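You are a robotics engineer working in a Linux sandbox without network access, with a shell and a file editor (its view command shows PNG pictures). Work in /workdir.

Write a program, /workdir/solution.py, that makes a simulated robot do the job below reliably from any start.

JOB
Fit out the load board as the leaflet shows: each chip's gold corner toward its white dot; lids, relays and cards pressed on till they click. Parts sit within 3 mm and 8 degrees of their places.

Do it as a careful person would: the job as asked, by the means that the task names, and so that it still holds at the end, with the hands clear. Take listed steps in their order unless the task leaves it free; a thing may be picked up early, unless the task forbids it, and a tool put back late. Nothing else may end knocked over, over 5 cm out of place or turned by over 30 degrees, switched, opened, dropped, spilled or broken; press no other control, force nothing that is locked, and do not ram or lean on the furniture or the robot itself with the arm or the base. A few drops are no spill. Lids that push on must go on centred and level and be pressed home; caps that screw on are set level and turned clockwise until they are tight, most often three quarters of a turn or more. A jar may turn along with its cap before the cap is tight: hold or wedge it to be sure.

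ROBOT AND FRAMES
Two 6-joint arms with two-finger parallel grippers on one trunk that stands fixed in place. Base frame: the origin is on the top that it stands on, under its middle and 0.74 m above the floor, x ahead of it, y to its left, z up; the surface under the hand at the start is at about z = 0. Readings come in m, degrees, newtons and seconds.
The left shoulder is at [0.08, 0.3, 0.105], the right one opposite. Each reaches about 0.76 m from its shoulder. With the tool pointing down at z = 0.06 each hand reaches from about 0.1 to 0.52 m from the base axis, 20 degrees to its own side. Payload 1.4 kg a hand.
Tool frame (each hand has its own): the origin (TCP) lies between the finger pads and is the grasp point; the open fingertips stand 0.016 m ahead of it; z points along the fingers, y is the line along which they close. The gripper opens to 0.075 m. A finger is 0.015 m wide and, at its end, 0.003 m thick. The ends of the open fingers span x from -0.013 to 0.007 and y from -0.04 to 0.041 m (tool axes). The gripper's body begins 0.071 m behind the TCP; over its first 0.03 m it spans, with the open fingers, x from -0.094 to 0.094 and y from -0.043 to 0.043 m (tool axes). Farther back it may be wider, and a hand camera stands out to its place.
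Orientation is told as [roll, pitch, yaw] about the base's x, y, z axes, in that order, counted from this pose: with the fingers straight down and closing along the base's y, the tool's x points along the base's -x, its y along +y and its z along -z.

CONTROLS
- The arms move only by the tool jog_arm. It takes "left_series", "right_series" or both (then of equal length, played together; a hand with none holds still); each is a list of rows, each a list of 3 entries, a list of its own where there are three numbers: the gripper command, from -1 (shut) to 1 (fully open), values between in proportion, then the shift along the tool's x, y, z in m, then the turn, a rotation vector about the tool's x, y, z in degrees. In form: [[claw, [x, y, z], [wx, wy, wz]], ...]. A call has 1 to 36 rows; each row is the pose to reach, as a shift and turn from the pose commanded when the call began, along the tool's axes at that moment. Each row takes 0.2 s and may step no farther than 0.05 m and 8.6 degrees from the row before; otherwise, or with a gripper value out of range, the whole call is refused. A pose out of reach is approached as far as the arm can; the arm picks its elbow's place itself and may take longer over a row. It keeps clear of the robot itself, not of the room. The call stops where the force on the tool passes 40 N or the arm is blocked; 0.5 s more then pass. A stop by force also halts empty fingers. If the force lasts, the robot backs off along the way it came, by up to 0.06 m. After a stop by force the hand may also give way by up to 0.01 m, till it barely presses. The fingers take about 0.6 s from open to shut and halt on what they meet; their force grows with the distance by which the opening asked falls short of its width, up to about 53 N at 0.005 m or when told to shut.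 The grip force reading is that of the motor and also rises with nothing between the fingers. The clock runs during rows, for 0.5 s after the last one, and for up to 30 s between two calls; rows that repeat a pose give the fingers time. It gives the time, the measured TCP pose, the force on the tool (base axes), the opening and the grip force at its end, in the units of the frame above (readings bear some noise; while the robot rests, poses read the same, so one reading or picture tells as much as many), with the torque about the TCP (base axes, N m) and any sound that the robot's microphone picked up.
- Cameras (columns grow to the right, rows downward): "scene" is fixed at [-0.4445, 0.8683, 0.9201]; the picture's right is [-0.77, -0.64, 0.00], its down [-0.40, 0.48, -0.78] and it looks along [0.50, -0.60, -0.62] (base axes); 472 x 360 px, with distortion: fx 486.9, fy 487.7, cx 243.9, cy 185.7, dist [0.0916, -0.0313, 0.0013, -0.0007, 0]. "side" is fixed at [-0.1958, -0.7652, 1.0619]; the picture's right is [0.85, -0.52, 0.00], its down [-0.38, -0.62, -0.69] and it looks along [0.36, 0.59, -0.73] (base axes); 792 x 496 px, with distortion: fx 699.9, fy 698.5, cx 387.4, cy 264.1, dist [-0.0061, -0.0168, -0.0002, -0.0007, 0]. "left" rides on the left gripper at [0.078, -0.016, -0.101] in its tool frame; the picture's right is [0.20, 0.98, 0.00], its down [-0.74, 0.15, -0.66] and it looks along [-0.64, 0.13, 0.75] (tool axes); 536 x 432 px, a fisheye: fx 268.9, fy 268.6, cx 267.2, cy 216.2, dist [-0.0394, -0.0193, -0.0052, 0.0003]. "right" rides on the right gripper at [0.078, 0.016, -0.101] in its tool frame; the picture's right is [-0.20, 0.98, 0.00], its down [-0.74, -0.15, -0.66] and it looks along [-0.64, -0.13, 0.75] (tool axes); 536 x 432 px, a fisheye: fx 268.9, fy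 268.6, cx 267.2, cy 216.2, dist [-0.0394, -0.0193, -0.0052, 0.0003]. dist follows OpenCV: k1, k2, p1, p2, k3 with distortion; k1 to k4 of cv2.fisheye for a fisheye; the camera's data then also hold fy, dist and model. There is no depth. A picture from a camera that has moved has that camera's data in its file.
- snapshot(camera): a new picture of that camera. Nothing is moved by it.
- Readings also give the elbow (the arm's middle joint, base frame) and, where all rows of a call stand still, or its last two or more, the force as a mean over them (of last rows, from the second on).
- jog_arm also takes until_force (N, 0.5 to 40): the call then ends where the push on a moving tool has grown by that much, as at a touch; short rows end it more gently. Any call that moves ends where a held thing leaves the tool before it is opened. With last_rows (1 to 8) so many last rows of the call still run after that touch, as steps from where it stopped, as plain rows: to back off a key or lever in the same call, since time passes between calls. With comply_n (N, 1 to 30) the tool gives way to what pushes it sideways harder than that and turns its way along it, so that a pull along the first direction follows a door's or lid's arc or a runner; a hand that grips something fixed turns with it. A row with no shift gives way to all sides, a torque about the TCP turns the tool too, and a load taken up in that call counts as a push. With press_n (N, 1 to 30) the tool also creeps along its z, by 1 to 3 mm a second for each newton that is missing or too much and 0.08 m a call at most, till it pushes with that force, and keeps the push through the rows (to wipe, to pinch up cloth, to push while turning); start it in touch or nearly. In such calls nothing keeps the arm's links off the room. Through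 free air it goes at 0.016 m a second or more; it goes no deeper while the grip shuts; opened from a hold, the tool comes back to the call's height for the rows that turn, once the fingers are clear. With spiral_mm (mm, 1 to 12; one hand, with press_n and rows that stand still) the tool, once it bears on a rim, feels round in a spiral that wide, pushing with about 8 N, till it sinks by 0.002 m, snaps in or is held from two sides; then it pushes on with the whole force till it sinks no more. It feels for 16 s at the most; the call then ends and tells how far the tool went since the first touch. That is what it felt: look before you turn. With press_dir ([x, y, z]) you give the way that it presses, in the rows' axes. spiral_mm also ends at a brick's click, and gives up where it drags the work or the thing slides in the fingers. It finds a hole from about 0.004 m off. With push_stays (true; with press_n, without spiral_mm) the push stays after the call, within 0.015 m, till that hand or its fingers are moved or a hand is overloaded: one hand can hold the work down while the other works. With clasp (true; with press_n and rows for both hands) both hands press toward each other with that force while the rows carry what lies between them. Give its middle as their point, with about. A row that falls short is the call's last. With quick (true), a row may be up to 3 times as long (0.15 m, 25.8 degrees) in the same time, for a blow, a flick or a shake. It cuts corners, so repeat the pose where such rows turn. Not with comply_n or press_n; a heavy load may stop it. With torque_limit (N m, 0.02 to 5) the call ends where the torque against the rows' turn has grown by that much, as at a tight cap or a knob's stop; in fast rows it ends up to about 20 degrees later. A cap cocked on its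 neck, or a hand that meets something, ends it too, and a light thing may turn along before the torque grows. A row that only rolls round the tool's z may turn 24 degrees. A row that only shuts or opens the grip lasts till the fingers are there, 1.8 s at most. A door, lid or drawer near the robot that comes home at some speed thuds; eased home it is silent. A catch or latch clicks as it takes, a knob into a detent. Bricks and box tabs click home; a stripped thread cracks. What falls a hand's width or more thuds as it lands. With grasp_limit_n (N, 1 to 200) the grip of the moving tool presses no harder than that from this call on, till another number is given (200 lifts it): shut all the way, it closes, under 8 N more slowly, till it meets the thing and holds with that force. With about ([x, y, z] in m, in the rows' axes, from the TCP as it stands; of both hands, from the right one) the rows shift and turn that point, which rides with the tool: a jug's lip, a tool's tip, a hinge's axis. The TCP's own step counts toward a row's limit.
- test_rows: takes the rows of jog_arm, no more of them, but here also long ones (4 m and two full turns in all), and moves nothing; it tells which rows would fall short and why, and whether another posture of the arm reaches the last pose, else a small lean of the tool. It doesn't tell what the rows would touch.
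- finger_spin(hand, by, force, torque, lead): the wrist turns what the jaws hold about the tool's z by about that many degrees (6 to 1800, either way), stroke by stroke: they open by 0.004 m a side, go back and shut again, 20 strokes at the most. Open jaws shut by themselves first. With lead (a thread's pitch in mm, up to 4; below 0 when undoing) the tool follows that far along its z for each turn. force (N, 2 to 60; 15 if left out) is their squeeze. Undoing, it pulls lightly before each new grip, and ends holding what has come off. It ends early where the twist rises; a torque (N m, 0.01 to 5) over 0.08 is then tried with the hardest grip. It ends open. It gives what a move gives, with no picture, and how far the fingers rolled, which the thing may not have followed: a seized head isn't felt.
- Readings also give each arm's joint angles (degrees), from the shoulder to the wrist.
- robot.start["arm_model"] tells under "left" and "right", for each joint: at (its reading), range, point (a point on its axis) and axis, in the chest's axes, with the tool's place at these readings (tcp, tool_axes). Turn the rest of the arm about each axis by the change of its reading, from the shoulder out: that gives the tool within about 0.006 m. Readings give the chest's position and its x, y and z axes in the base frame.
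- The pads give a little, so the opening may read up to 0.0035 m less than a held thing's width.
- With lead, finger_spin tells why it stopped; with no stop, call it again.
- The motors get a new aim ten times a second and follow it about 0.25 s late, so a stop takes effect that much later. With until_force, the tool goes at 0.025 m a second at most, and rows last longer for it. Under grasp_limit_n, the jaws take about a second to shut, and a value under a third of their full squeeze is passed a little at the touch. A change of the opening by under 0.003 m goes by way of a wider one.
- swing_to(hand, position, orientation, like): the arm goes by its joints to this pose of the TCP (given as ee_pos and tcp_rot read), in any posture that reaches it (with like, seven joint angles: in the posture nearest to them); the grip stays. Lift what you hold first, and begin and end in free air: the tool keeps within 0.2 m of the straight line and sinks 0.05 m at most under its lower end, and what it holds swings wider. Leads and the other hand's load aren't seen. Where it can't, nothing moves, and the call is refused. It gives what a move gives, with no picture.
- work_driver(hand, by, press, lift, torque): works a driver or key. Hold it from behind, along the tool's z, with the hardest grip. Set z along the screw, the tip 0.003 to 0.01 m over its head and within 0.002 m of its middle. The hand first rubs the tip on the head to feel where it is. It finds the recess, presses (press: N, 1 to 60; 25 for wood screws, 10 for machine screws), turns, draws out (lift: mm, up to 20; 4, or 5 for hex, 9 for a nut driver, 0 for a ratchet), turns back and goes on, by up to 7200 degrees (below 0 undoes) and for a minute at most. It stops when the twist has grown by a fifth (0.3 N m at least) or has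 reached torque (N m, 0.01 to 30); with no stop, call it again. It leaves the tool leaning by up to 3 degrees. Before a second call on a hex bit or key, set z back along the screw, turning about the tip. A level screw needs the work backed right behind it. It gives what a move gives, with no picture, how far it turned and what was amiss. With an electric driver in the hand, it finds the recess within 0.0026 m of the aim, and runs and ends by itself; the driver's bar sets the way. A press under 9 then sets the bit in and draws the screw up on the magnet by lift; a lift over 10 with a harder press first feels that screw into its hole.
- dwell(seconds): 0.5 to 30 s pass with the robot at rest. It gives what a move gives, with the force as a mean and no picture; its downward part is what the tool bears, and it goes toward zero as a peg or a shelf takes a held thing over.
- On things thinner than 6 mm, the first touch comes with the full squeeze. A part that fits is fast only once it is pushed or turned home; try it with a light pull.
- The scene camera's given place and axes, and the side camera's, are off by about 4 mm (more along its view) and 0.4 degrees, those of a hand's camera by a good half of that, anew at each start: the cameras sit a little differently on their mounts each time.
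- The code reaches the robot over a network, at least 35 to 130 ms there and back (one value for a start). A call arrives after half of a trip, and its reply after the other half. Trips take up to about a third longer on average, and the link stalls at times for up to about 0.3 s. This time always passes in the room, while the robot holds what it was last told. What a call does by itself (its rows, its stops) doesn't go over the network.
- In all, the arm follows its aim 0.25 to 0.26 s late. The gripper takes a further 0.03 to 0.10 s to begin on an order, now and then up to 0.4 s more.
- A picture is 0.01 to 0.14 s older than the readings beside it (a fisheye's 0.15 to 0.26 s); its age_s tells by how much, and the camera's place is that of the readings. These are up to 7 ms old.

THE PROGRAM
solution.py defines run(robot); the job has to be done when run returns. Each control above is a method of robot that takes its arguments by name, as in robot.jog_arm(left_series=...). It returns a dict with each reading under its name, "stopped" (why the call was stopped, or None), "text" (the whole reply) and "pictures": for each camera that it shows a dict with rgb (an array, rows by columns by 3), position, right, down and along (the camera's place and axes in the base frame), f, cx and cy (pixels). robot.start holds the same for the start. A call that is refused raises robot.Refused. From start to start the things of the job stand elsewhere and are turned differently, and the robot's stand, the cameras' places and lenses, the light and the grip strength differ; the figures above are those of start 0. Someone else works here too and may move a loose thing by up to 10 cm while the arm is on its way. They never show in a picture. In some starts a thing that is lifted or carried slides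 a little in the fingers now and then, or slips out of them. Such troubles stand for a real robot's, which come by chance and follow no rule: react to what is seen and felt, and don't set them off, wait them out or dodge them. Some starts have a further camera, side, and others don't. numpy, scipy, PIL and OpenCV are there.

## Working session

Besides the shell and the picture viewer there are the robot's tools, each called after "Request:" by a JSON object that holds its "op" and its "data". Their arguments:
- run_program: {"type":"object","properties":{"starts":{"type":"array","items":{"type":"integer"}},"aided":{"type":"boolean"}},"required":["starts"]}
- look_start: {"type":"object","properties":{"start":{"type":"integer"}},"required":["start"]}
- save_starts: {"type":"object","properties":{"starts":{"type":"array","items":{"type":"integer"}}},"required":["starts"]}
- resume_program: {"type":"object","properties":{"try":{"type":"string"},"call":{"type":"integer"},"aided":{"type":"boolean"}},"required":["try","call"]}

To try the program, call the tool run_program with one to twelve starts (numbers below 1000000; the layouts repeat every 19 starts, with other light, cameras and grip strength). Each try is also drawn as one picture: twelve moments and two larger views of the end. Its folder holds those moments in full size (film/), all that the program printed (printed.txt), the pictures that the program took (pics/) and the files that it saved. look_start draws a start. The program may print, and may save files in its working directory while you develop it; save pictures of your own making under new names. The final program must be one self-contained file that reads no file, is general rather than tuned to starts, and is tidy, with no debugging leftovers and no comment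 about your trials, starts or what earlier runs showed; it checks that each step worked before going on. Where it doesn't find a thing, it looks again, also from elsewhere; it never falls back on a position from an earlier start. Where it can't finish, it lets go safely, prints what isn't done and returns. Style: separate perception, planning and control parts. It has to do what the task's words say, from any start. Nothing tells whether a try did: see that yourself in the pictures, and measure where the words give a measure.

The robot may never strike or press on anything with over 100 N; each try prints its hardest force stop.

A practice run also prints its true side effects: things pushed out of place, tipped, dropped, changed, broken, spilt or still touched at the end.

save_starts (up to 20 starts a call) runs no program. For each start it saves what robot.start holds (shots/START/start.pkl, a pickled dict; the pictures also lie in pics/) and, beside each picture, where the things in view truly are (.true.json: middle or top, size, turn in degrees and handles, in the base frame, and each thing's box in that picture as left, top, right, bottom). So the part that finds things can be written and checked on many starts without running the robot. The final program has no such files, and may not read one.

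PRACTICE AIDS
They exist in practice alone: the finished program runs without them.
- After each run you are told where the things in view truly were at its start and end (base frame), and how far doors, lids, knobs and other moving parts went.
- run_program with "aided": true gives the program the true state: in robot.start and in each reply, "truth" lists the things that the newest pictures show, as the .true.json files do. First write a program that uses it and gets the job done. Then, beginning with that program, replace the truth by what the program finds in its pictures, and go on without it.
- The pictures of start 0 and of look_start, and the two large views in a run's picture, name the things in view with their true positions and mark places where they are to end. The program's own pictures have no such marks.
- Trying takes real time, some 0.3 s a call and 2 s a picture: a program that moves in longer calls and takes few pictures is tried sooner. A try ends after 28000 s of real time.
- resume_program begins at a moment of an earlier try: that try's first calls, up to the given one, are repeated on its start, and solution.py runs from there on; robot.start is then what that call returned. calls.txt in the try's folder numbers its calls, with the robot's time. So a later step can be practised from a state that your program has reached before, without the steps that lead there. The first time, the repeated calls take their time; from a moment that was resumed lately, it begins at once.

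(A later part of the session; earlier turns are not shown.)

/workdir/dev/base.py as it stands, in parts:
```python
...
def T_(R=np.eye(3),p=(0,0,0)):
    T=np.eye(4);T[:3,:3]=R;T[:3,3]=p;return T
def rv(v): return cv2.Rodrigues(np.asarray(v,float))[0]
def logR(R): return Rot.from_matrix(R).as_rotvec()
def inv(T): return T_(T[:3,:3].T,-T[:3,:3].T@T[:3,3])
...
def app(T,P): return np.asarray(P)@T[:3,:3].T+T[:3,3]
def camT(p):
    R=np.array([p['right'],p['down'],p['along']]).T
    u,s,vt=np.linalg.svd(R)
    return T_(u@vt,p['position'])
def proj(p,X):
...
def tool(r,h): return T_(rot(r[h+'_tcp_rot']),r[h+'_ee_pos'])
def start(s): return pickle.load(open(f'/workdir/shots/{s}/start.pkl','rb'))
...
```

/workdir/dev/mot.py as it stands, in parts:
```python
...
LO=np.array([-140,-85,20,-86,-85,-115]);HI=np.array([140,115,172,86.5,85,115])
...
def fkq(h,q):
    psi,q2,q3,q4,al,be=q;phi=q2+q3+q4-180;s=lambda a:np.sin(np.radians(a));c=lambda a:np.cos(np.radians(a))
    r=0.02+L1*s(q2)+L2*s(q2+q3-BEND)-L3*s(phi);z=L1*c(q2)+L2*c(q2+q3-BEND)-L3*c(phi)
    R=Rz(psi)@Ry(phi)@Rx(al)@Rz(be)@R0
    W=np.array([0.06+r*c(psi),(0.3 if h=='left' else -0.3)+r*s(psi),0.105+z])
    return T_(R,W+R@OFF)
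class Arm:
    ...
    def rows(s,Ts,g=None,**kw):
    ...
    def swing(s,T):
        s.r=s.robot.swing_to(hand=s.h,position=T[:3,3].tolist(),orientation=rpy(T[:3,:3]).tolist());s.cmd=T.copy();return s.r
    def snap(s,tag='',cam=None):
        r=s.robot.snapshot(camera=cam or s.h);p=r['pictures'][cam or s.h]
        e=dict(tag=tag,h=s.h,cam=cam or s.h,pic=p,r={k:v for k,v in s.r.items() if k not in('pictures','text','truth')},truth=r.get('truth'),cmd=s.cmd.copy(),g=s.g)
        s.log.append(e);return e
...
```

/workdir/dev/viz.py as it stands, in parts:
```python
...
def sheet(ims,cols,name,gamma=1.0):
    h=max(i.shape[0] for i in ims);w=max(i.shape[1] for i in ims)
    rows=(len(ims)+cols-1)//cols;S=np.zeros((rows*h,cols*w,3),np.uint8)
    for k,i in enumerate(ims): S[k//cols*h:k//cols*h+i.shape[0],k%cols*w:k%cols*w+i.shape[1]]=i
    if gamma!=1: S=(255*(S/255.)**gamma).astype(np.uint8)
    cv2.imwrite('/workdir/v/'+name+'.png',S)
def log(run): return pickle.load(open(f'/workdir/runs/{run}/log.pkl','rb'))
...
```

View /workdir/v/a.png

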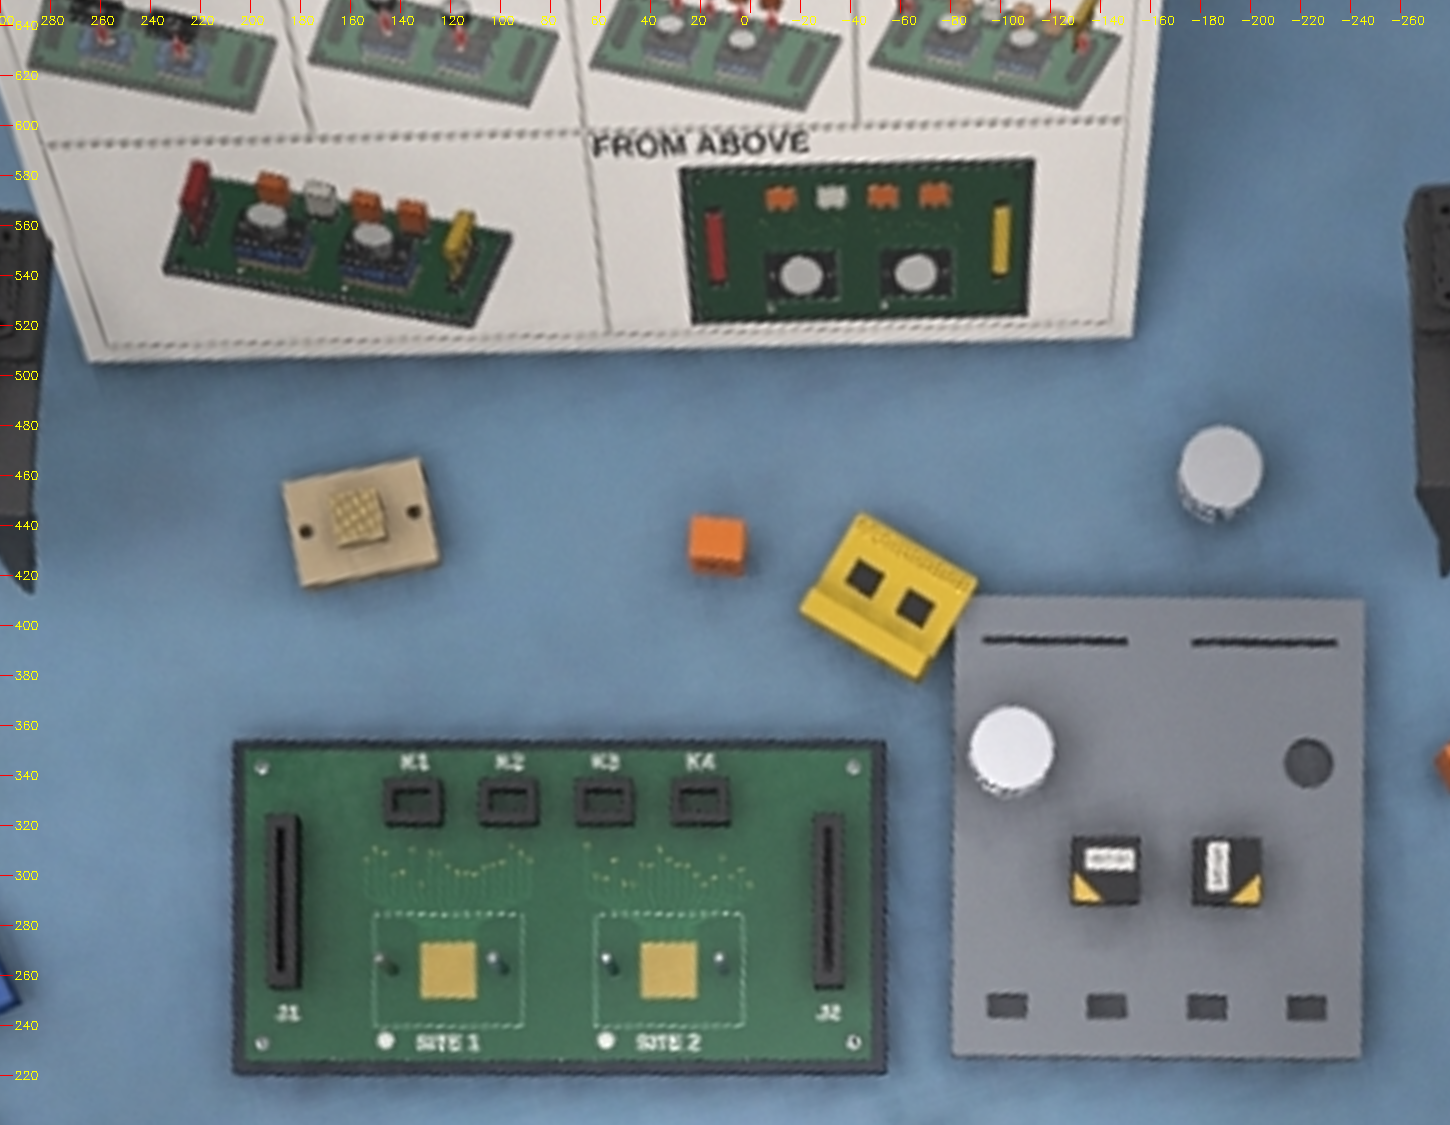

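View /workdir/v/b.png

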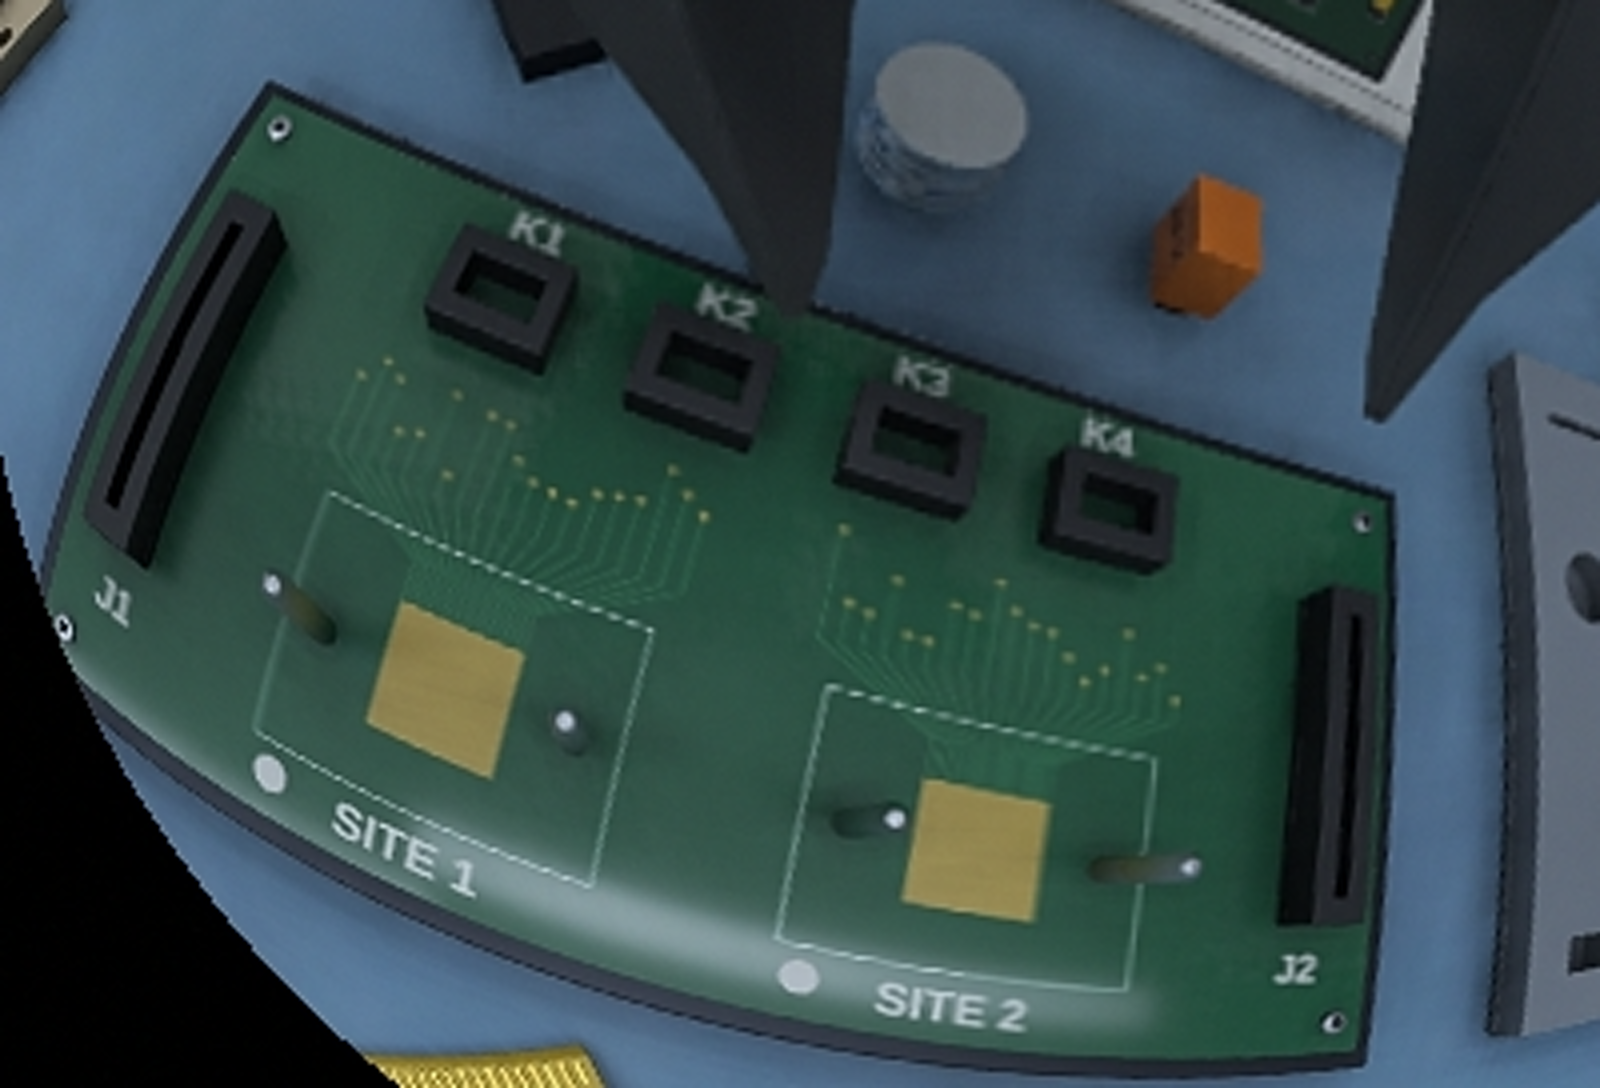

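```bash
cd /workdir/dev; cat > edge.py <<'EOF'
from viz import *
from scipy.ndimage import gaussian_filter1d
from scipy.optimize import least_squares
class Shape:
    def __init__(s,counts=None):
        s.P=[];s.D=[];s.boxes=[];s.cyls=[];s.counts=[] if counts is None else counts;s.fixed=counts is not None;s.k=0;s.tags=[];s.tag='';s.ridge=[];s.rd=0;s.step=2.0
    def n(s,n):
        if s.fixed: n=s.counts[s.k]
        else: s.counts.append(n)
        s.k+=1;s.tags+=[s.tag]*n;s.ridge+=[s.rd]*n;return n
    def line(s,a,b,ins=1.2):
        a=np.array(a,float);b=np.array(b,float);l=np.linalg.norm(b-a);d=(b-a)/l
        n=s.n(int(max(1,round((l-2*ins)/s.step)+1)));t=np.linspace(ins,l-ins,n) if n>1 else np.array([l/2])
        s.P.append(a+t[:,None]*d);s.D.append(np.tile(d,(n,1)))
    def poly(s,pts):
        for i in range(len(pts)): s.line(pts[i],pts[(i+1)%len(pts)])
    def rect(s,x,y,z,w,h): s.poly([(x-w/2,y-h/2,z),(x+w/2,y-h/2,z),(x+w/2,y+h/2,z),(x-w/2,y+h/2,z)])
    def circle(s,x,y,z,r):
        n=s.n(int(max(12,2*np.pi*r/s.step)));a=np.arange(n)*2*np.pi/n
        s.P.append(np.c_[x+r*np.cos(a),y+r*np.sin(a),np.full(n,z)]);s.D.append(np.c_[-np.sin(a),np.cos(a),0*a])
    def box(s,x,y,w,h,z0,z1,edges=True,bottom=True):
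        s.boxes.append([[x-w/2,y-h/2,z0],[x+w/2,y+h/2,z1]])
        if edges:
            s.rect(x,y,z1,w,h)
            if bottom: s.rect(x,y,z0,w,h)
            for i in(-1,1):
                for j in(-1,1): s.line((x+i*w/2,y+j*h/2,z0),(x+i*w/2,y+j*h/2,z1))
    def done(s):
        s.P=np.vstack(s.P);s.D=np.vstack(s.D);s.boxes=np.array(s.boxes).reshape(-1,2,3);s.tags=np.array(s.tags);s.ridge=np.array(s.ridge);return s
def hidden(boxes,eye,P,eps=0.15):
    if not len(boxes): return np.zeros(len(P),bool)
    d=(P-eye)[:,None,:];d=np.where(abs(d)<1e-9,1e-9,d)
    a=(boxes[None,:,0]+eps-eye)/d;b=(boxes[None,:,1]-eps-eye)/d
    t0=np.minimum(a,b).max(2);t1=np.maximum(a,b).min(2)
    return ((t0<t1)&(t0<1)&(t1>0)).any(1)
def mm(T): T=T.copy();T[:3,3]*=1000;return T
def step(T,x):  # perturb in object frame
    return T@T_(rv(x[3:6]),x[:3])
def prep(p,mask=None,gamma=1.0):
    im=p['rgb'].astype(np.float32)
    if gamma!=1: im=255*(im/255)**gamma
    p['im']=im;h,w=im.shape[:2];yy,xx=np.mgrid[:h,:w]
    ok=(xx>3)&(yy>3)&(xx<w-4)&(yy<h-4)
    if p['model']=='fisheye': ok&=np.hypot(xx-p['cx'],yy-p['cy'])<258
    if mask is not None: ok&=~mask
    p['ok']=ok;return p
def measure(p,S,T,R,thr=1.5,sig=0.8):
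    """T object->camera. returns idx, uv, n, candidates (offset,strength)"""
    X=app(T,S.P);u=proj(p,X);t=proj(p,app(T,S.P+0.1*S.D))-u;l=np.linalg.norm(t,axis=1)
    t/=l[:,None]+1e-12;n=np.c_[-t[:,1],t[:,0]]
    h,w=p['ok'].shape;ui=np.round(u).astype(int)
    v=(ui[:,0]>0)&(ui[:,0]<w)&(ui[:,1]>0)&(ui[:,1]<h)&(X[:,2]>10)
    v[v]=p['ok'][ui[v,1],ui[v,0]]
    v&=~hidden(S.boxes,inv(T)[:3,3],S.P)&(l>0.03*p['f']/np.linalg.norm(X,axis=1))
    i=np.flatnonzero(v)
    if len(i)<3: return None
    u,t,n=u[i],t[i],n[i]
    # clearance to neighbouring parallel edges
    d=u[None]-u[:,None];dn=np.einsum('ijk,ik->ij',d,n);dt=np.einsum('ijk,ik->ij',d,t)
    far3=np.linalg.norm(np.cross(S.P[i][None]-S.P[i][:,None],S.D[i][:,None]),axis=2)>1.0
    clear=np.where((abs(dt)<2.5)&far3&(abs(n@n.T)>0.6),abs(dn),99).min(1)
    o=np.arange(-R-3,R+3.01,0.5)
    pr=0
    for k in(-1,0,1):
        m=(u[:,None]+n[:,None]*o[None,:,None]+k*t[:,None]).astype(np.float32)
        pr=pr+cv2.remap(p['im'],m[...,0],m[...,1],cv2.INTER_CUBIC)/3
    g=np.linalg.norm(gaussian_filter1d(pr,sig*2,axis=1,order=1)*2,axis=2)/np.sqrt(3)
    rd=S.ridge[i]>0
    if rd.any(): g[rd]=np.maximum(0,(gaussian_filter1d(pr[rd],2,axis=1)-gaussian_filter1d(pr[rd],4,axis=1)).mean(2))
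    a,b,c=g[:,5:-7],g[:,6:-6],g[:,7:-5];pk=(b>a)&(b>=c)&(b>thr)
    off=o[6:-6]+0.25*(a-c)/np.minimum(a-2*b+c,-1e-9)
    st=np.where(pk,b,0);k=np.argsort(-st,1)[:,:3];st=np.take_along_axis(st,k,1);off=np.take_along_axis(off,k,1)
    off[st<0.3*st[:,:1]]=99;off[st==0]=99
    return dict(i=i,u=u,n=n,off=off,st=st,clear=clear)
def fit(p,S,T,sched=(12,8,5,3,2,2),minclear=2.5):
    for R in sched:
        M=measure(p,S,T,R)
        if M is None: return T,None
        P=S.P[M['i']];f=lambda x:np.einsum('ij,ij->i',proj(p,app(step(T,x),P))-M['u'],M['n'])
        J=np.stack([f(e)/e.sum() for e in np.diag([.01,.01,.01,1e-4,1e-4,1e-4])],1);x=np.zeros(6)
        for sc in R*np.array([.6,.5,.4,.3,.25,.2]):
            r=M['off']-(J@x)[:,None];k=abs(r).argmin(1);r=r[np.arange(len(r)),k];st=M['st'][np.arange(len(r)),k]
            w=(abs(r)<50)/(1+(r/sc)**2)**2*st**2/(st**2+16)*(M['clear']>(minclear if R<4 else 0))
            H=J.T@(J*w[:,None])+np.diag([1e-3]*3+[10]*3);x=x+np.linalg.solve(H,J.T@(w*r))
        T=step(T,x)
    M['r']=r;M['w']=w;M['H']=H;M['pt']=M['u']+M['n']*M['off'][np.arange(len(r)),k][:,None]
    return T,M
def draw(p,S,T,M,z=3,box=None):
    im=cv2.resize(p['rgb'][:,:,::-1],None,fx=z,fy=z,interpolation=cv2.INTER_CUBIC);im=(255*(im/255.)**.7).astype(np.uint8)
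    u=proj(p,app(T,S.P[M['i']]))
    for q,w,r in zip(u,M['w'],M['r']):
        cv2.circle(im,tuple(np.round((q+.5)*z*8-4).astype(int)),8,(0,255,0) if abs(r)<.6 else (0,0,255),-1,cv2.LINE_AA,3)
    if box:
        c=((u.min(0)+u.max(0))/2*z).astype(int);im=cv2.copyMakeBorder(im,box,box,box,box,0)[c[1]+box//2:c[1]+box//2+box,c[0]+box//2:c[0]+box//2+box]
    return im
def ba(obs,make,par,free,iters=3,sched=(3,2),verbose=True,minclear=3):
    """obs: list of [p,T]"""
    for it in range(iters):
        S=make(par,None);Ms=[]
        for o in obs:
            o[1],M=fit(o[0],S,o[1],sched,minclear);Ms.append(M)
        Hs=np.eye(len(free))*1e-2;gs=np.zeros(len(free))
        Sd=[make({**par,k:par[k]+0.01},S.counts) for k in free]
        for o,M in zip(obs,Ms):
            if M is None: continue
            p,T=o;i=M['i'];f=lambda T,P:np.einsum('ij,ij->i',proj(p,app(T,P[i]))-M['pt'],M['n'])
            r=f(T,S.P);w=(abs(r)<3)*M['st'][:,0]**2/(M['st'][:,0]**2+16)*(M['clear']>minclear)/(1+(r/.6)**2)
            A=np.stack([(f(step(T,e),S.P)-r)/e.sum() for e in np.diag([.01,.01,.01,1e-4,1e-4,1e-4])],1)
            B=np.stack([(f(T,q.P)-r)/.01 for q in Sd],1)
            Bp=B-A@np.linalg.solve(A.T@(A*w[:,None])+1e-6*np.eye(6),A.T@(B*w[:,None]))
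            Hs+=Bp.T@(Bp*w[:,None]);gs+=Bp.T@(w*r)
        d=-np.linalg.solve(Hs,gs)
        for k,x in zip(free,d): par[k]+=x
        rr=np.concatenate([M['r'][M['w']>0] for M in Ms if M]);
        if verbose: print('med',np.median(abs(rr)).round(3),'in',(abs(rr)<.6).mean().round(2))
    sd=0.3*np.sqrt(np.diag(np.linalg.inv(Hs)))
    print(', '.join(f'{k}={par[k]:.2f}±{s:.2f}' for k,s in zip(free,sd)))
    return Ms
def gripmask(logs,h):
    ims=[e['pic']['rgb'].astype(np.float32) for e in logs if e['cam']==h and e['g']==1.0]
    m=np.max([i.max(2) for i in ims],0)<95
    m=cv2.morphologyEx(m.astype(np.uint8),cv2.MORPH_OPEN,np.ones((3,3)))
    return cv2.dilate(m,np.ones((9,9)))>0
EOF
cat > b1.py <<'EOF'
from edge import *
np.set_printoptions(precision=2,suppress=True,linewidth=160)
par=dict(pw=125,pl=250,fw=131,fl=260,fz=-2,fb=-10,sx=-26,sy=44,pad=22,ow=46,ol=60,dx=-54.5,dy=25,dr=3.5,kx=40,k1=19,k2=57,kw=19,kl=24,kh=8,kiw=9,kil=15,jx=0,jy=108,jw=12,jl=68,jh=10,jiw=3,jil=57)
def make(q,c):
    g=type('o',(),q);S=Shape(c);S.step=2.5
    S.tag='pcb';S.rect(0,0,0,g.pw,g.pl);S.box(0,0,g.pw,g.pl,g.fz,0,edges=False)
    S.tag='frame';S.box(0,0,g.fw,g.fl,g.fb,g.fz)
    for s in(-1,1):
        S.tag='pad';S.rect(g.sx,s*g.sy,0,g.pad,g.pad);S.tag='dot';S.circle(g.dx,s*g.sy+g.dy,0,g.dr)
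        S.tag='out';S.rd=1;S.rect(g.sx,s*g.sy,0,g.ow,g.ol);S.rd=0
        for k in(g.k1,g.k2):
            S.tag='k';S.box(g.kx,s*k,g.kw,g.kl,0,g.kh);S.tag='ki';S.rect(g.kx,s*k,g.kh,g.kiw,g.kil)
        S.tag='j';S.box(g.jx,s*g.jy,g.jl,g.jw,0,g.jh);S.tag='ji';S.rect(g.jx,s*g.jy,g.jh,g.jil,g.jiw)
    return S.done()
def blobinit(p,T):
    # coarse: search camera rotation aligning green + gold
    im=p['im'];R,G,B=im[...,0],im[...,1],im[...,2]
    green=cv2.GaussianBlur(((G>1.15*R)&(G>1.08*B)).astype(np.float32),(0,0),1.5);gold=cv2.GaussianBlur(((R>1.4*B)&(G>1.3*B)).astype(np.float32),(0,0),2)
    gx,gy=np.meshgrid(np.arange(-75,76,3.),np.arange(-140,141,3.));P=np.c_[gx.ravel(),gy.ravel(),0*gx.ravel()]
    pad=(abs(P[:,0]+26)<11)&(abs(abs(P[:,1])-44)<11)
    blk=((abs(P[:,0]-40)<10)&((abs(abs(P[:,1])-19)<12)|(abs(abs(P[:,1])-57)<12)))|((abs(P[:,0])<34)&(abs(abs(P[:,1])-108)<6))
    ins=(abs(P[:,0])<62.5)&(abs(P[:,1])<125)&~pad&~blk
    def cost(x):
        u=proj(p,app(T_(rv(np.radians(x[:3])),x[3:]*3)@T,P)).astype(np.float32)[None]
        s=lambda a:cv2.remap(a,u[...,0],u[...,1],cv2.INTER_LINEAR)[0]
        return -(s(green)*np.where(ins,1,-2)).sum()-5*(s(gold)*pad).sum()+1*(x[3:]**2).sum()
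    from scipy.optimize import minimize
    x=np.zeros(6)
    for _ in range(2): x=minimize(cost,x,method='Nelder-Mead',options=dict(initial_simplex=x+np.vstack([np.zeros(6),np.eye(6)*2]),xatol=.05,fatol=.5)).x
    return T_(rv(np.radians(x[:3])),x[3:]*3)@T
if __name__=='__main__':
  obs=[];E=[]
  for run,by in(('004_start0',60),('004_start11',-40)):
    L=log(run);mk={h:gripmask(L,h) for h in('left','right')}
    for e in L:
        if e['tag']!='board': continue
        p=prep(e['pic'],mk[e['h']]);T=blobinit(p,inv(mm(camT(p)))@T_(p=[288,by,10]))
        T,M=fit(p,make(par,None),T,(6,4,3));obs.append([p,T]);E.append((run,e))
  free=[k for k in par if k not in('pl',)]
  Ms=ba(obs,make,par,free,6)
  S=make(par,None)
  sheet([draw(o[0],S,o[1],M,2)[:560] for o,M in list(zip(obs,Ms))[::4]],2,'a')
  for (run,e),o,M in zip(E,obs,Ms):
    B=mm(camT(o[0]))@o[1];print(run,e['h'],B[:3,3],np.degrees(logR(B[:3,:3])),(abs(M['r'])<.6).mean().round(2))
  pickle.dump((par,obs,E),open('b1.pkl','wb'))
EOF
time python3 b1.py
```

```text
med 0.476 in 0.57
med 0.17 in 0.93
med 0.113 in 0.96
med 0.111 in 0.96
med 0.11 in 0.96
med 0.11 in 0.96
pw=123.75±0.02, fw=134.05±0.04, fl=262.30±0.06, fz=-4.13±0.04, fb=-10.00±3.00, sx=-25.98±0.01, sy=44.06±0.01, pad=22.17±0.01, ow=44.73±0.01, ol=58.95±0.02, dx=-54.09±0.02, dy=25.24±0.02, dr=3.13±0.01, kx=40.19±0.01, k1=19.07±0.01, k2=57.18±0.01, kw=18.07±0.02, kl=22.90±0.02, kh=8.15±0.02, kiw=8.64±0.02, kil=14.91±0.02, jx=0.04±0.02, jy=108.23±0.02, jw=11.99±0.02, jl=67.96±0.04, jh=11.37±0.02, jiw=2.94±0.02, jil=56.88±0.06
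004_start0 left [291.91  63.75  12.62] [-0.3  -2.21  5.11] 0.93
004_start0 left [283.88  62.09  12.81] [-0.73 -2.13  4.77] 0.93
004_start0 left [293.91  63.88  12.55] [-0.36 -2.35  5.07] 0.9
004_start0 left [279.68  68.18  15.32] [-1.23 -2.2   4.68] 0.9
004_start0 left [298.07  67.98  14.18] [-0.41 -2.32  4.96] 0.93
004_start0 left [281.92  72.22  16.91] [-1.6  -2.49  4.76] 0.89
004_start0 left [283.77  59.43  17.34] [-2.46 -0.88  5.11] 0.91
004_start0 left [289.55  64.96  17.15] [-0.26 -0.06  4.69] 0.96
004_start0 right [284.84  81.19  12.34] [ 2.27  1.81 -0.11] 0.87
004_start0 right [287.65  77.87  17.64] [ 2.35  1.25 -0.27] 0.88
004_start0 right [288.4   82.42  16.77] [2.28 0.63 0.69] 0.84
004_start0 right [288.22  80.11  17.86] [2.44 0.58 0.58] 0.91
004_start11 left [289.16 -16.76  15.26] [ 0.08  3.01 -0.84] 0.93
004_start11 left [293.16 -15.4   13.09] [ 1.3   2.78 -1.1 ] 0.91
004_start11 left [293.03 -14.57  14.12] [ 1.07  2.59 -1.31] 0.87
004_start11 left [290.07 -18.29  15.53] [-0.05  2.69 -1.36] 0.97
004_start11 right [285.09 -36.41  16.35] [-0.2   3.5  -1.89] 0.95
004_start11 right [287.74 -39.38  16.31] [-0.61  3.33 -1.71] 0.91
004_start11 right [293.34 -40.54  13.06] [-1.27  3.04 -1.77] 0.9
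004_start11 right [284.45 -33.91  16.86] [ 0.09  3.69 -1.86] 0.94
004_start11 right [295.19 -38.33   9.82] [-1.5   2.86 -1.71] 0.9
004_start11 right [285.07 -30.86  14.18] [ 0.19  3.59 -1.99] 0.92
004_start11 right [287.5  -37.88   9.31] [-0.3   3.61 -0.85] 0.84
004_start11 right [283.79 -32.58  13.85] [ 0.3   4.15 -1.22] 0.92
real	1m36.046s
user	2m1.372s
sys	0m14.240s
```

View /workdir/v/a.png

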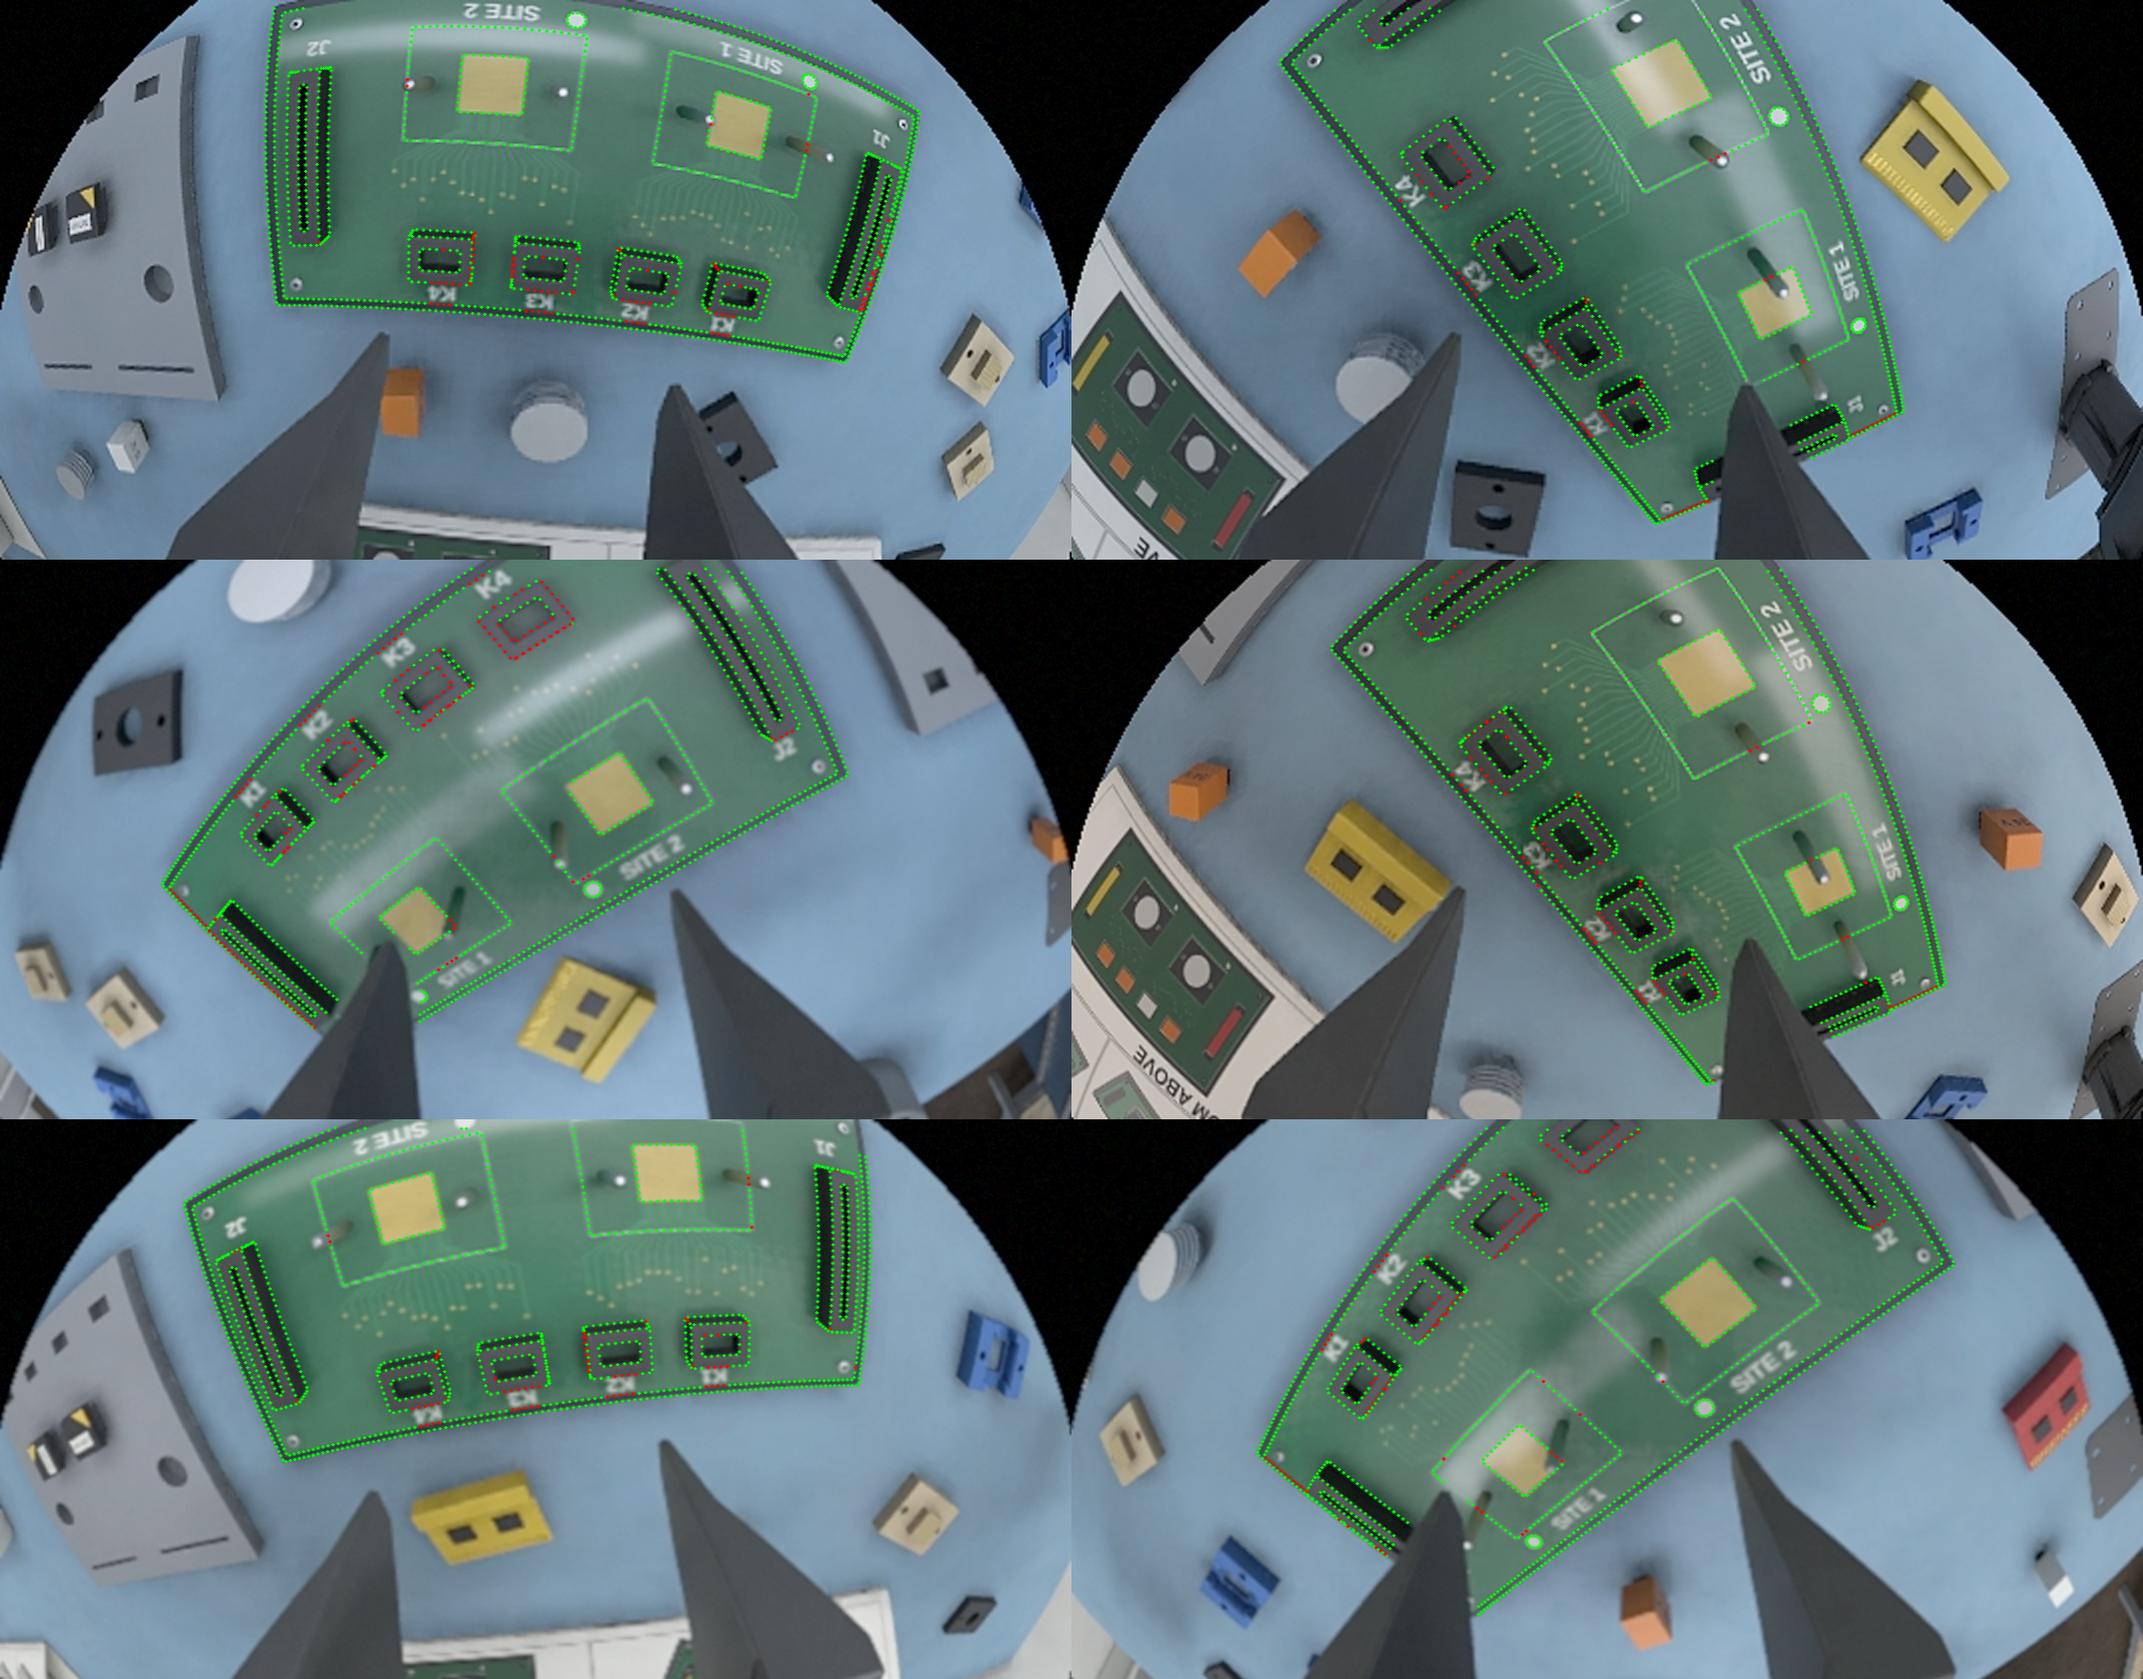

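```bash
cd /workdir/dev; cat > ../solution.py <<'EOF'
import sys; sys.path.insert(0,'/workdir/dev')
from mot import *
def run(robot):
    log=[];t0=time.time();print('T0',t0)
    A={h:Arm(robot,h,log) for h in('left','right')}
    tr=robot.start['truth'];rng=np.random.default_rng(int(abs(tr[0]['centre'][0])*1000))
    chips=[t for t in tr if 'set-up' in t['name']]
    B=np.array(chips[0]['centre'])+[-0.01,0.225,-0.01]
    CAM={h:inv(tool(robot.start,h))@camT(robot.start['pictures'][h]) for h in A}
    def park(h): A[h].swing(fkq(h,[35 if h=='left' else -35,0,100,70,0,0]))
    for h in A: park(h)
    for h in A:
        a=A[h];n=0;sg=1 if h=='left' else -1;tries=0
        while n<22 and tries<40000:
            tries+=1
            q=np.array([rng.uniform(-85,60)*sg,rng.uniform(-30,70),rng.uniform(30,150),0,rng.normal(0,18),rng.uniform(-112,112)]);q[3]=180+rng.normal(-8,20)-q[1]-q[2]
            if (q<LO).any() or (q>HI).any(): continue
            T=fkq(h,q);C=T@CAM[h]
            if not 0.085<T[2,3]<0.15 or T[2,2]>-0.72: continue
            pts=app(T,[[0,0,0],[-.1,0,-.08],[.1,0,-.1],[-.1,0,-.2],[0,.06,-.07],[0,-.06,-.07]])
            if (pts[:,0]>0.44+0.3*pts[:,2]).any() or (pts[:,0]<0.13).any() or (pts[:,2]<0.08).any() or (pts[:,1]*sg<-0.12).any(): continue
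            X=app(inv(C),B);u=proj(robot.start['pictures'][h],X)
            if np.linalg.norm(X)>0.33 or not(90<u[0]<446 and 30<u[1]<190): continue
            try: a.swing(T)
            except robot.Refused as e: print(e);continue
            a.rows([T]);a.snap('board');n+=1
            if n%5==0:
                for d in ([0,0,0.012],[0.012,0,0],[0,0.012,0]):
                    for s_ in (1,-1):
                        T2=T.copy();T2[:3,3]+=s_*np.array(d);a.rows([T2,T2,T,T]);a.snap('board')
                    if n>5: break
        park(h)
    pickle.dump(log,open('log.pkl','wb'));print('T1',time.time()-t0,len(log))
EOF
```

```text
(no output)
```

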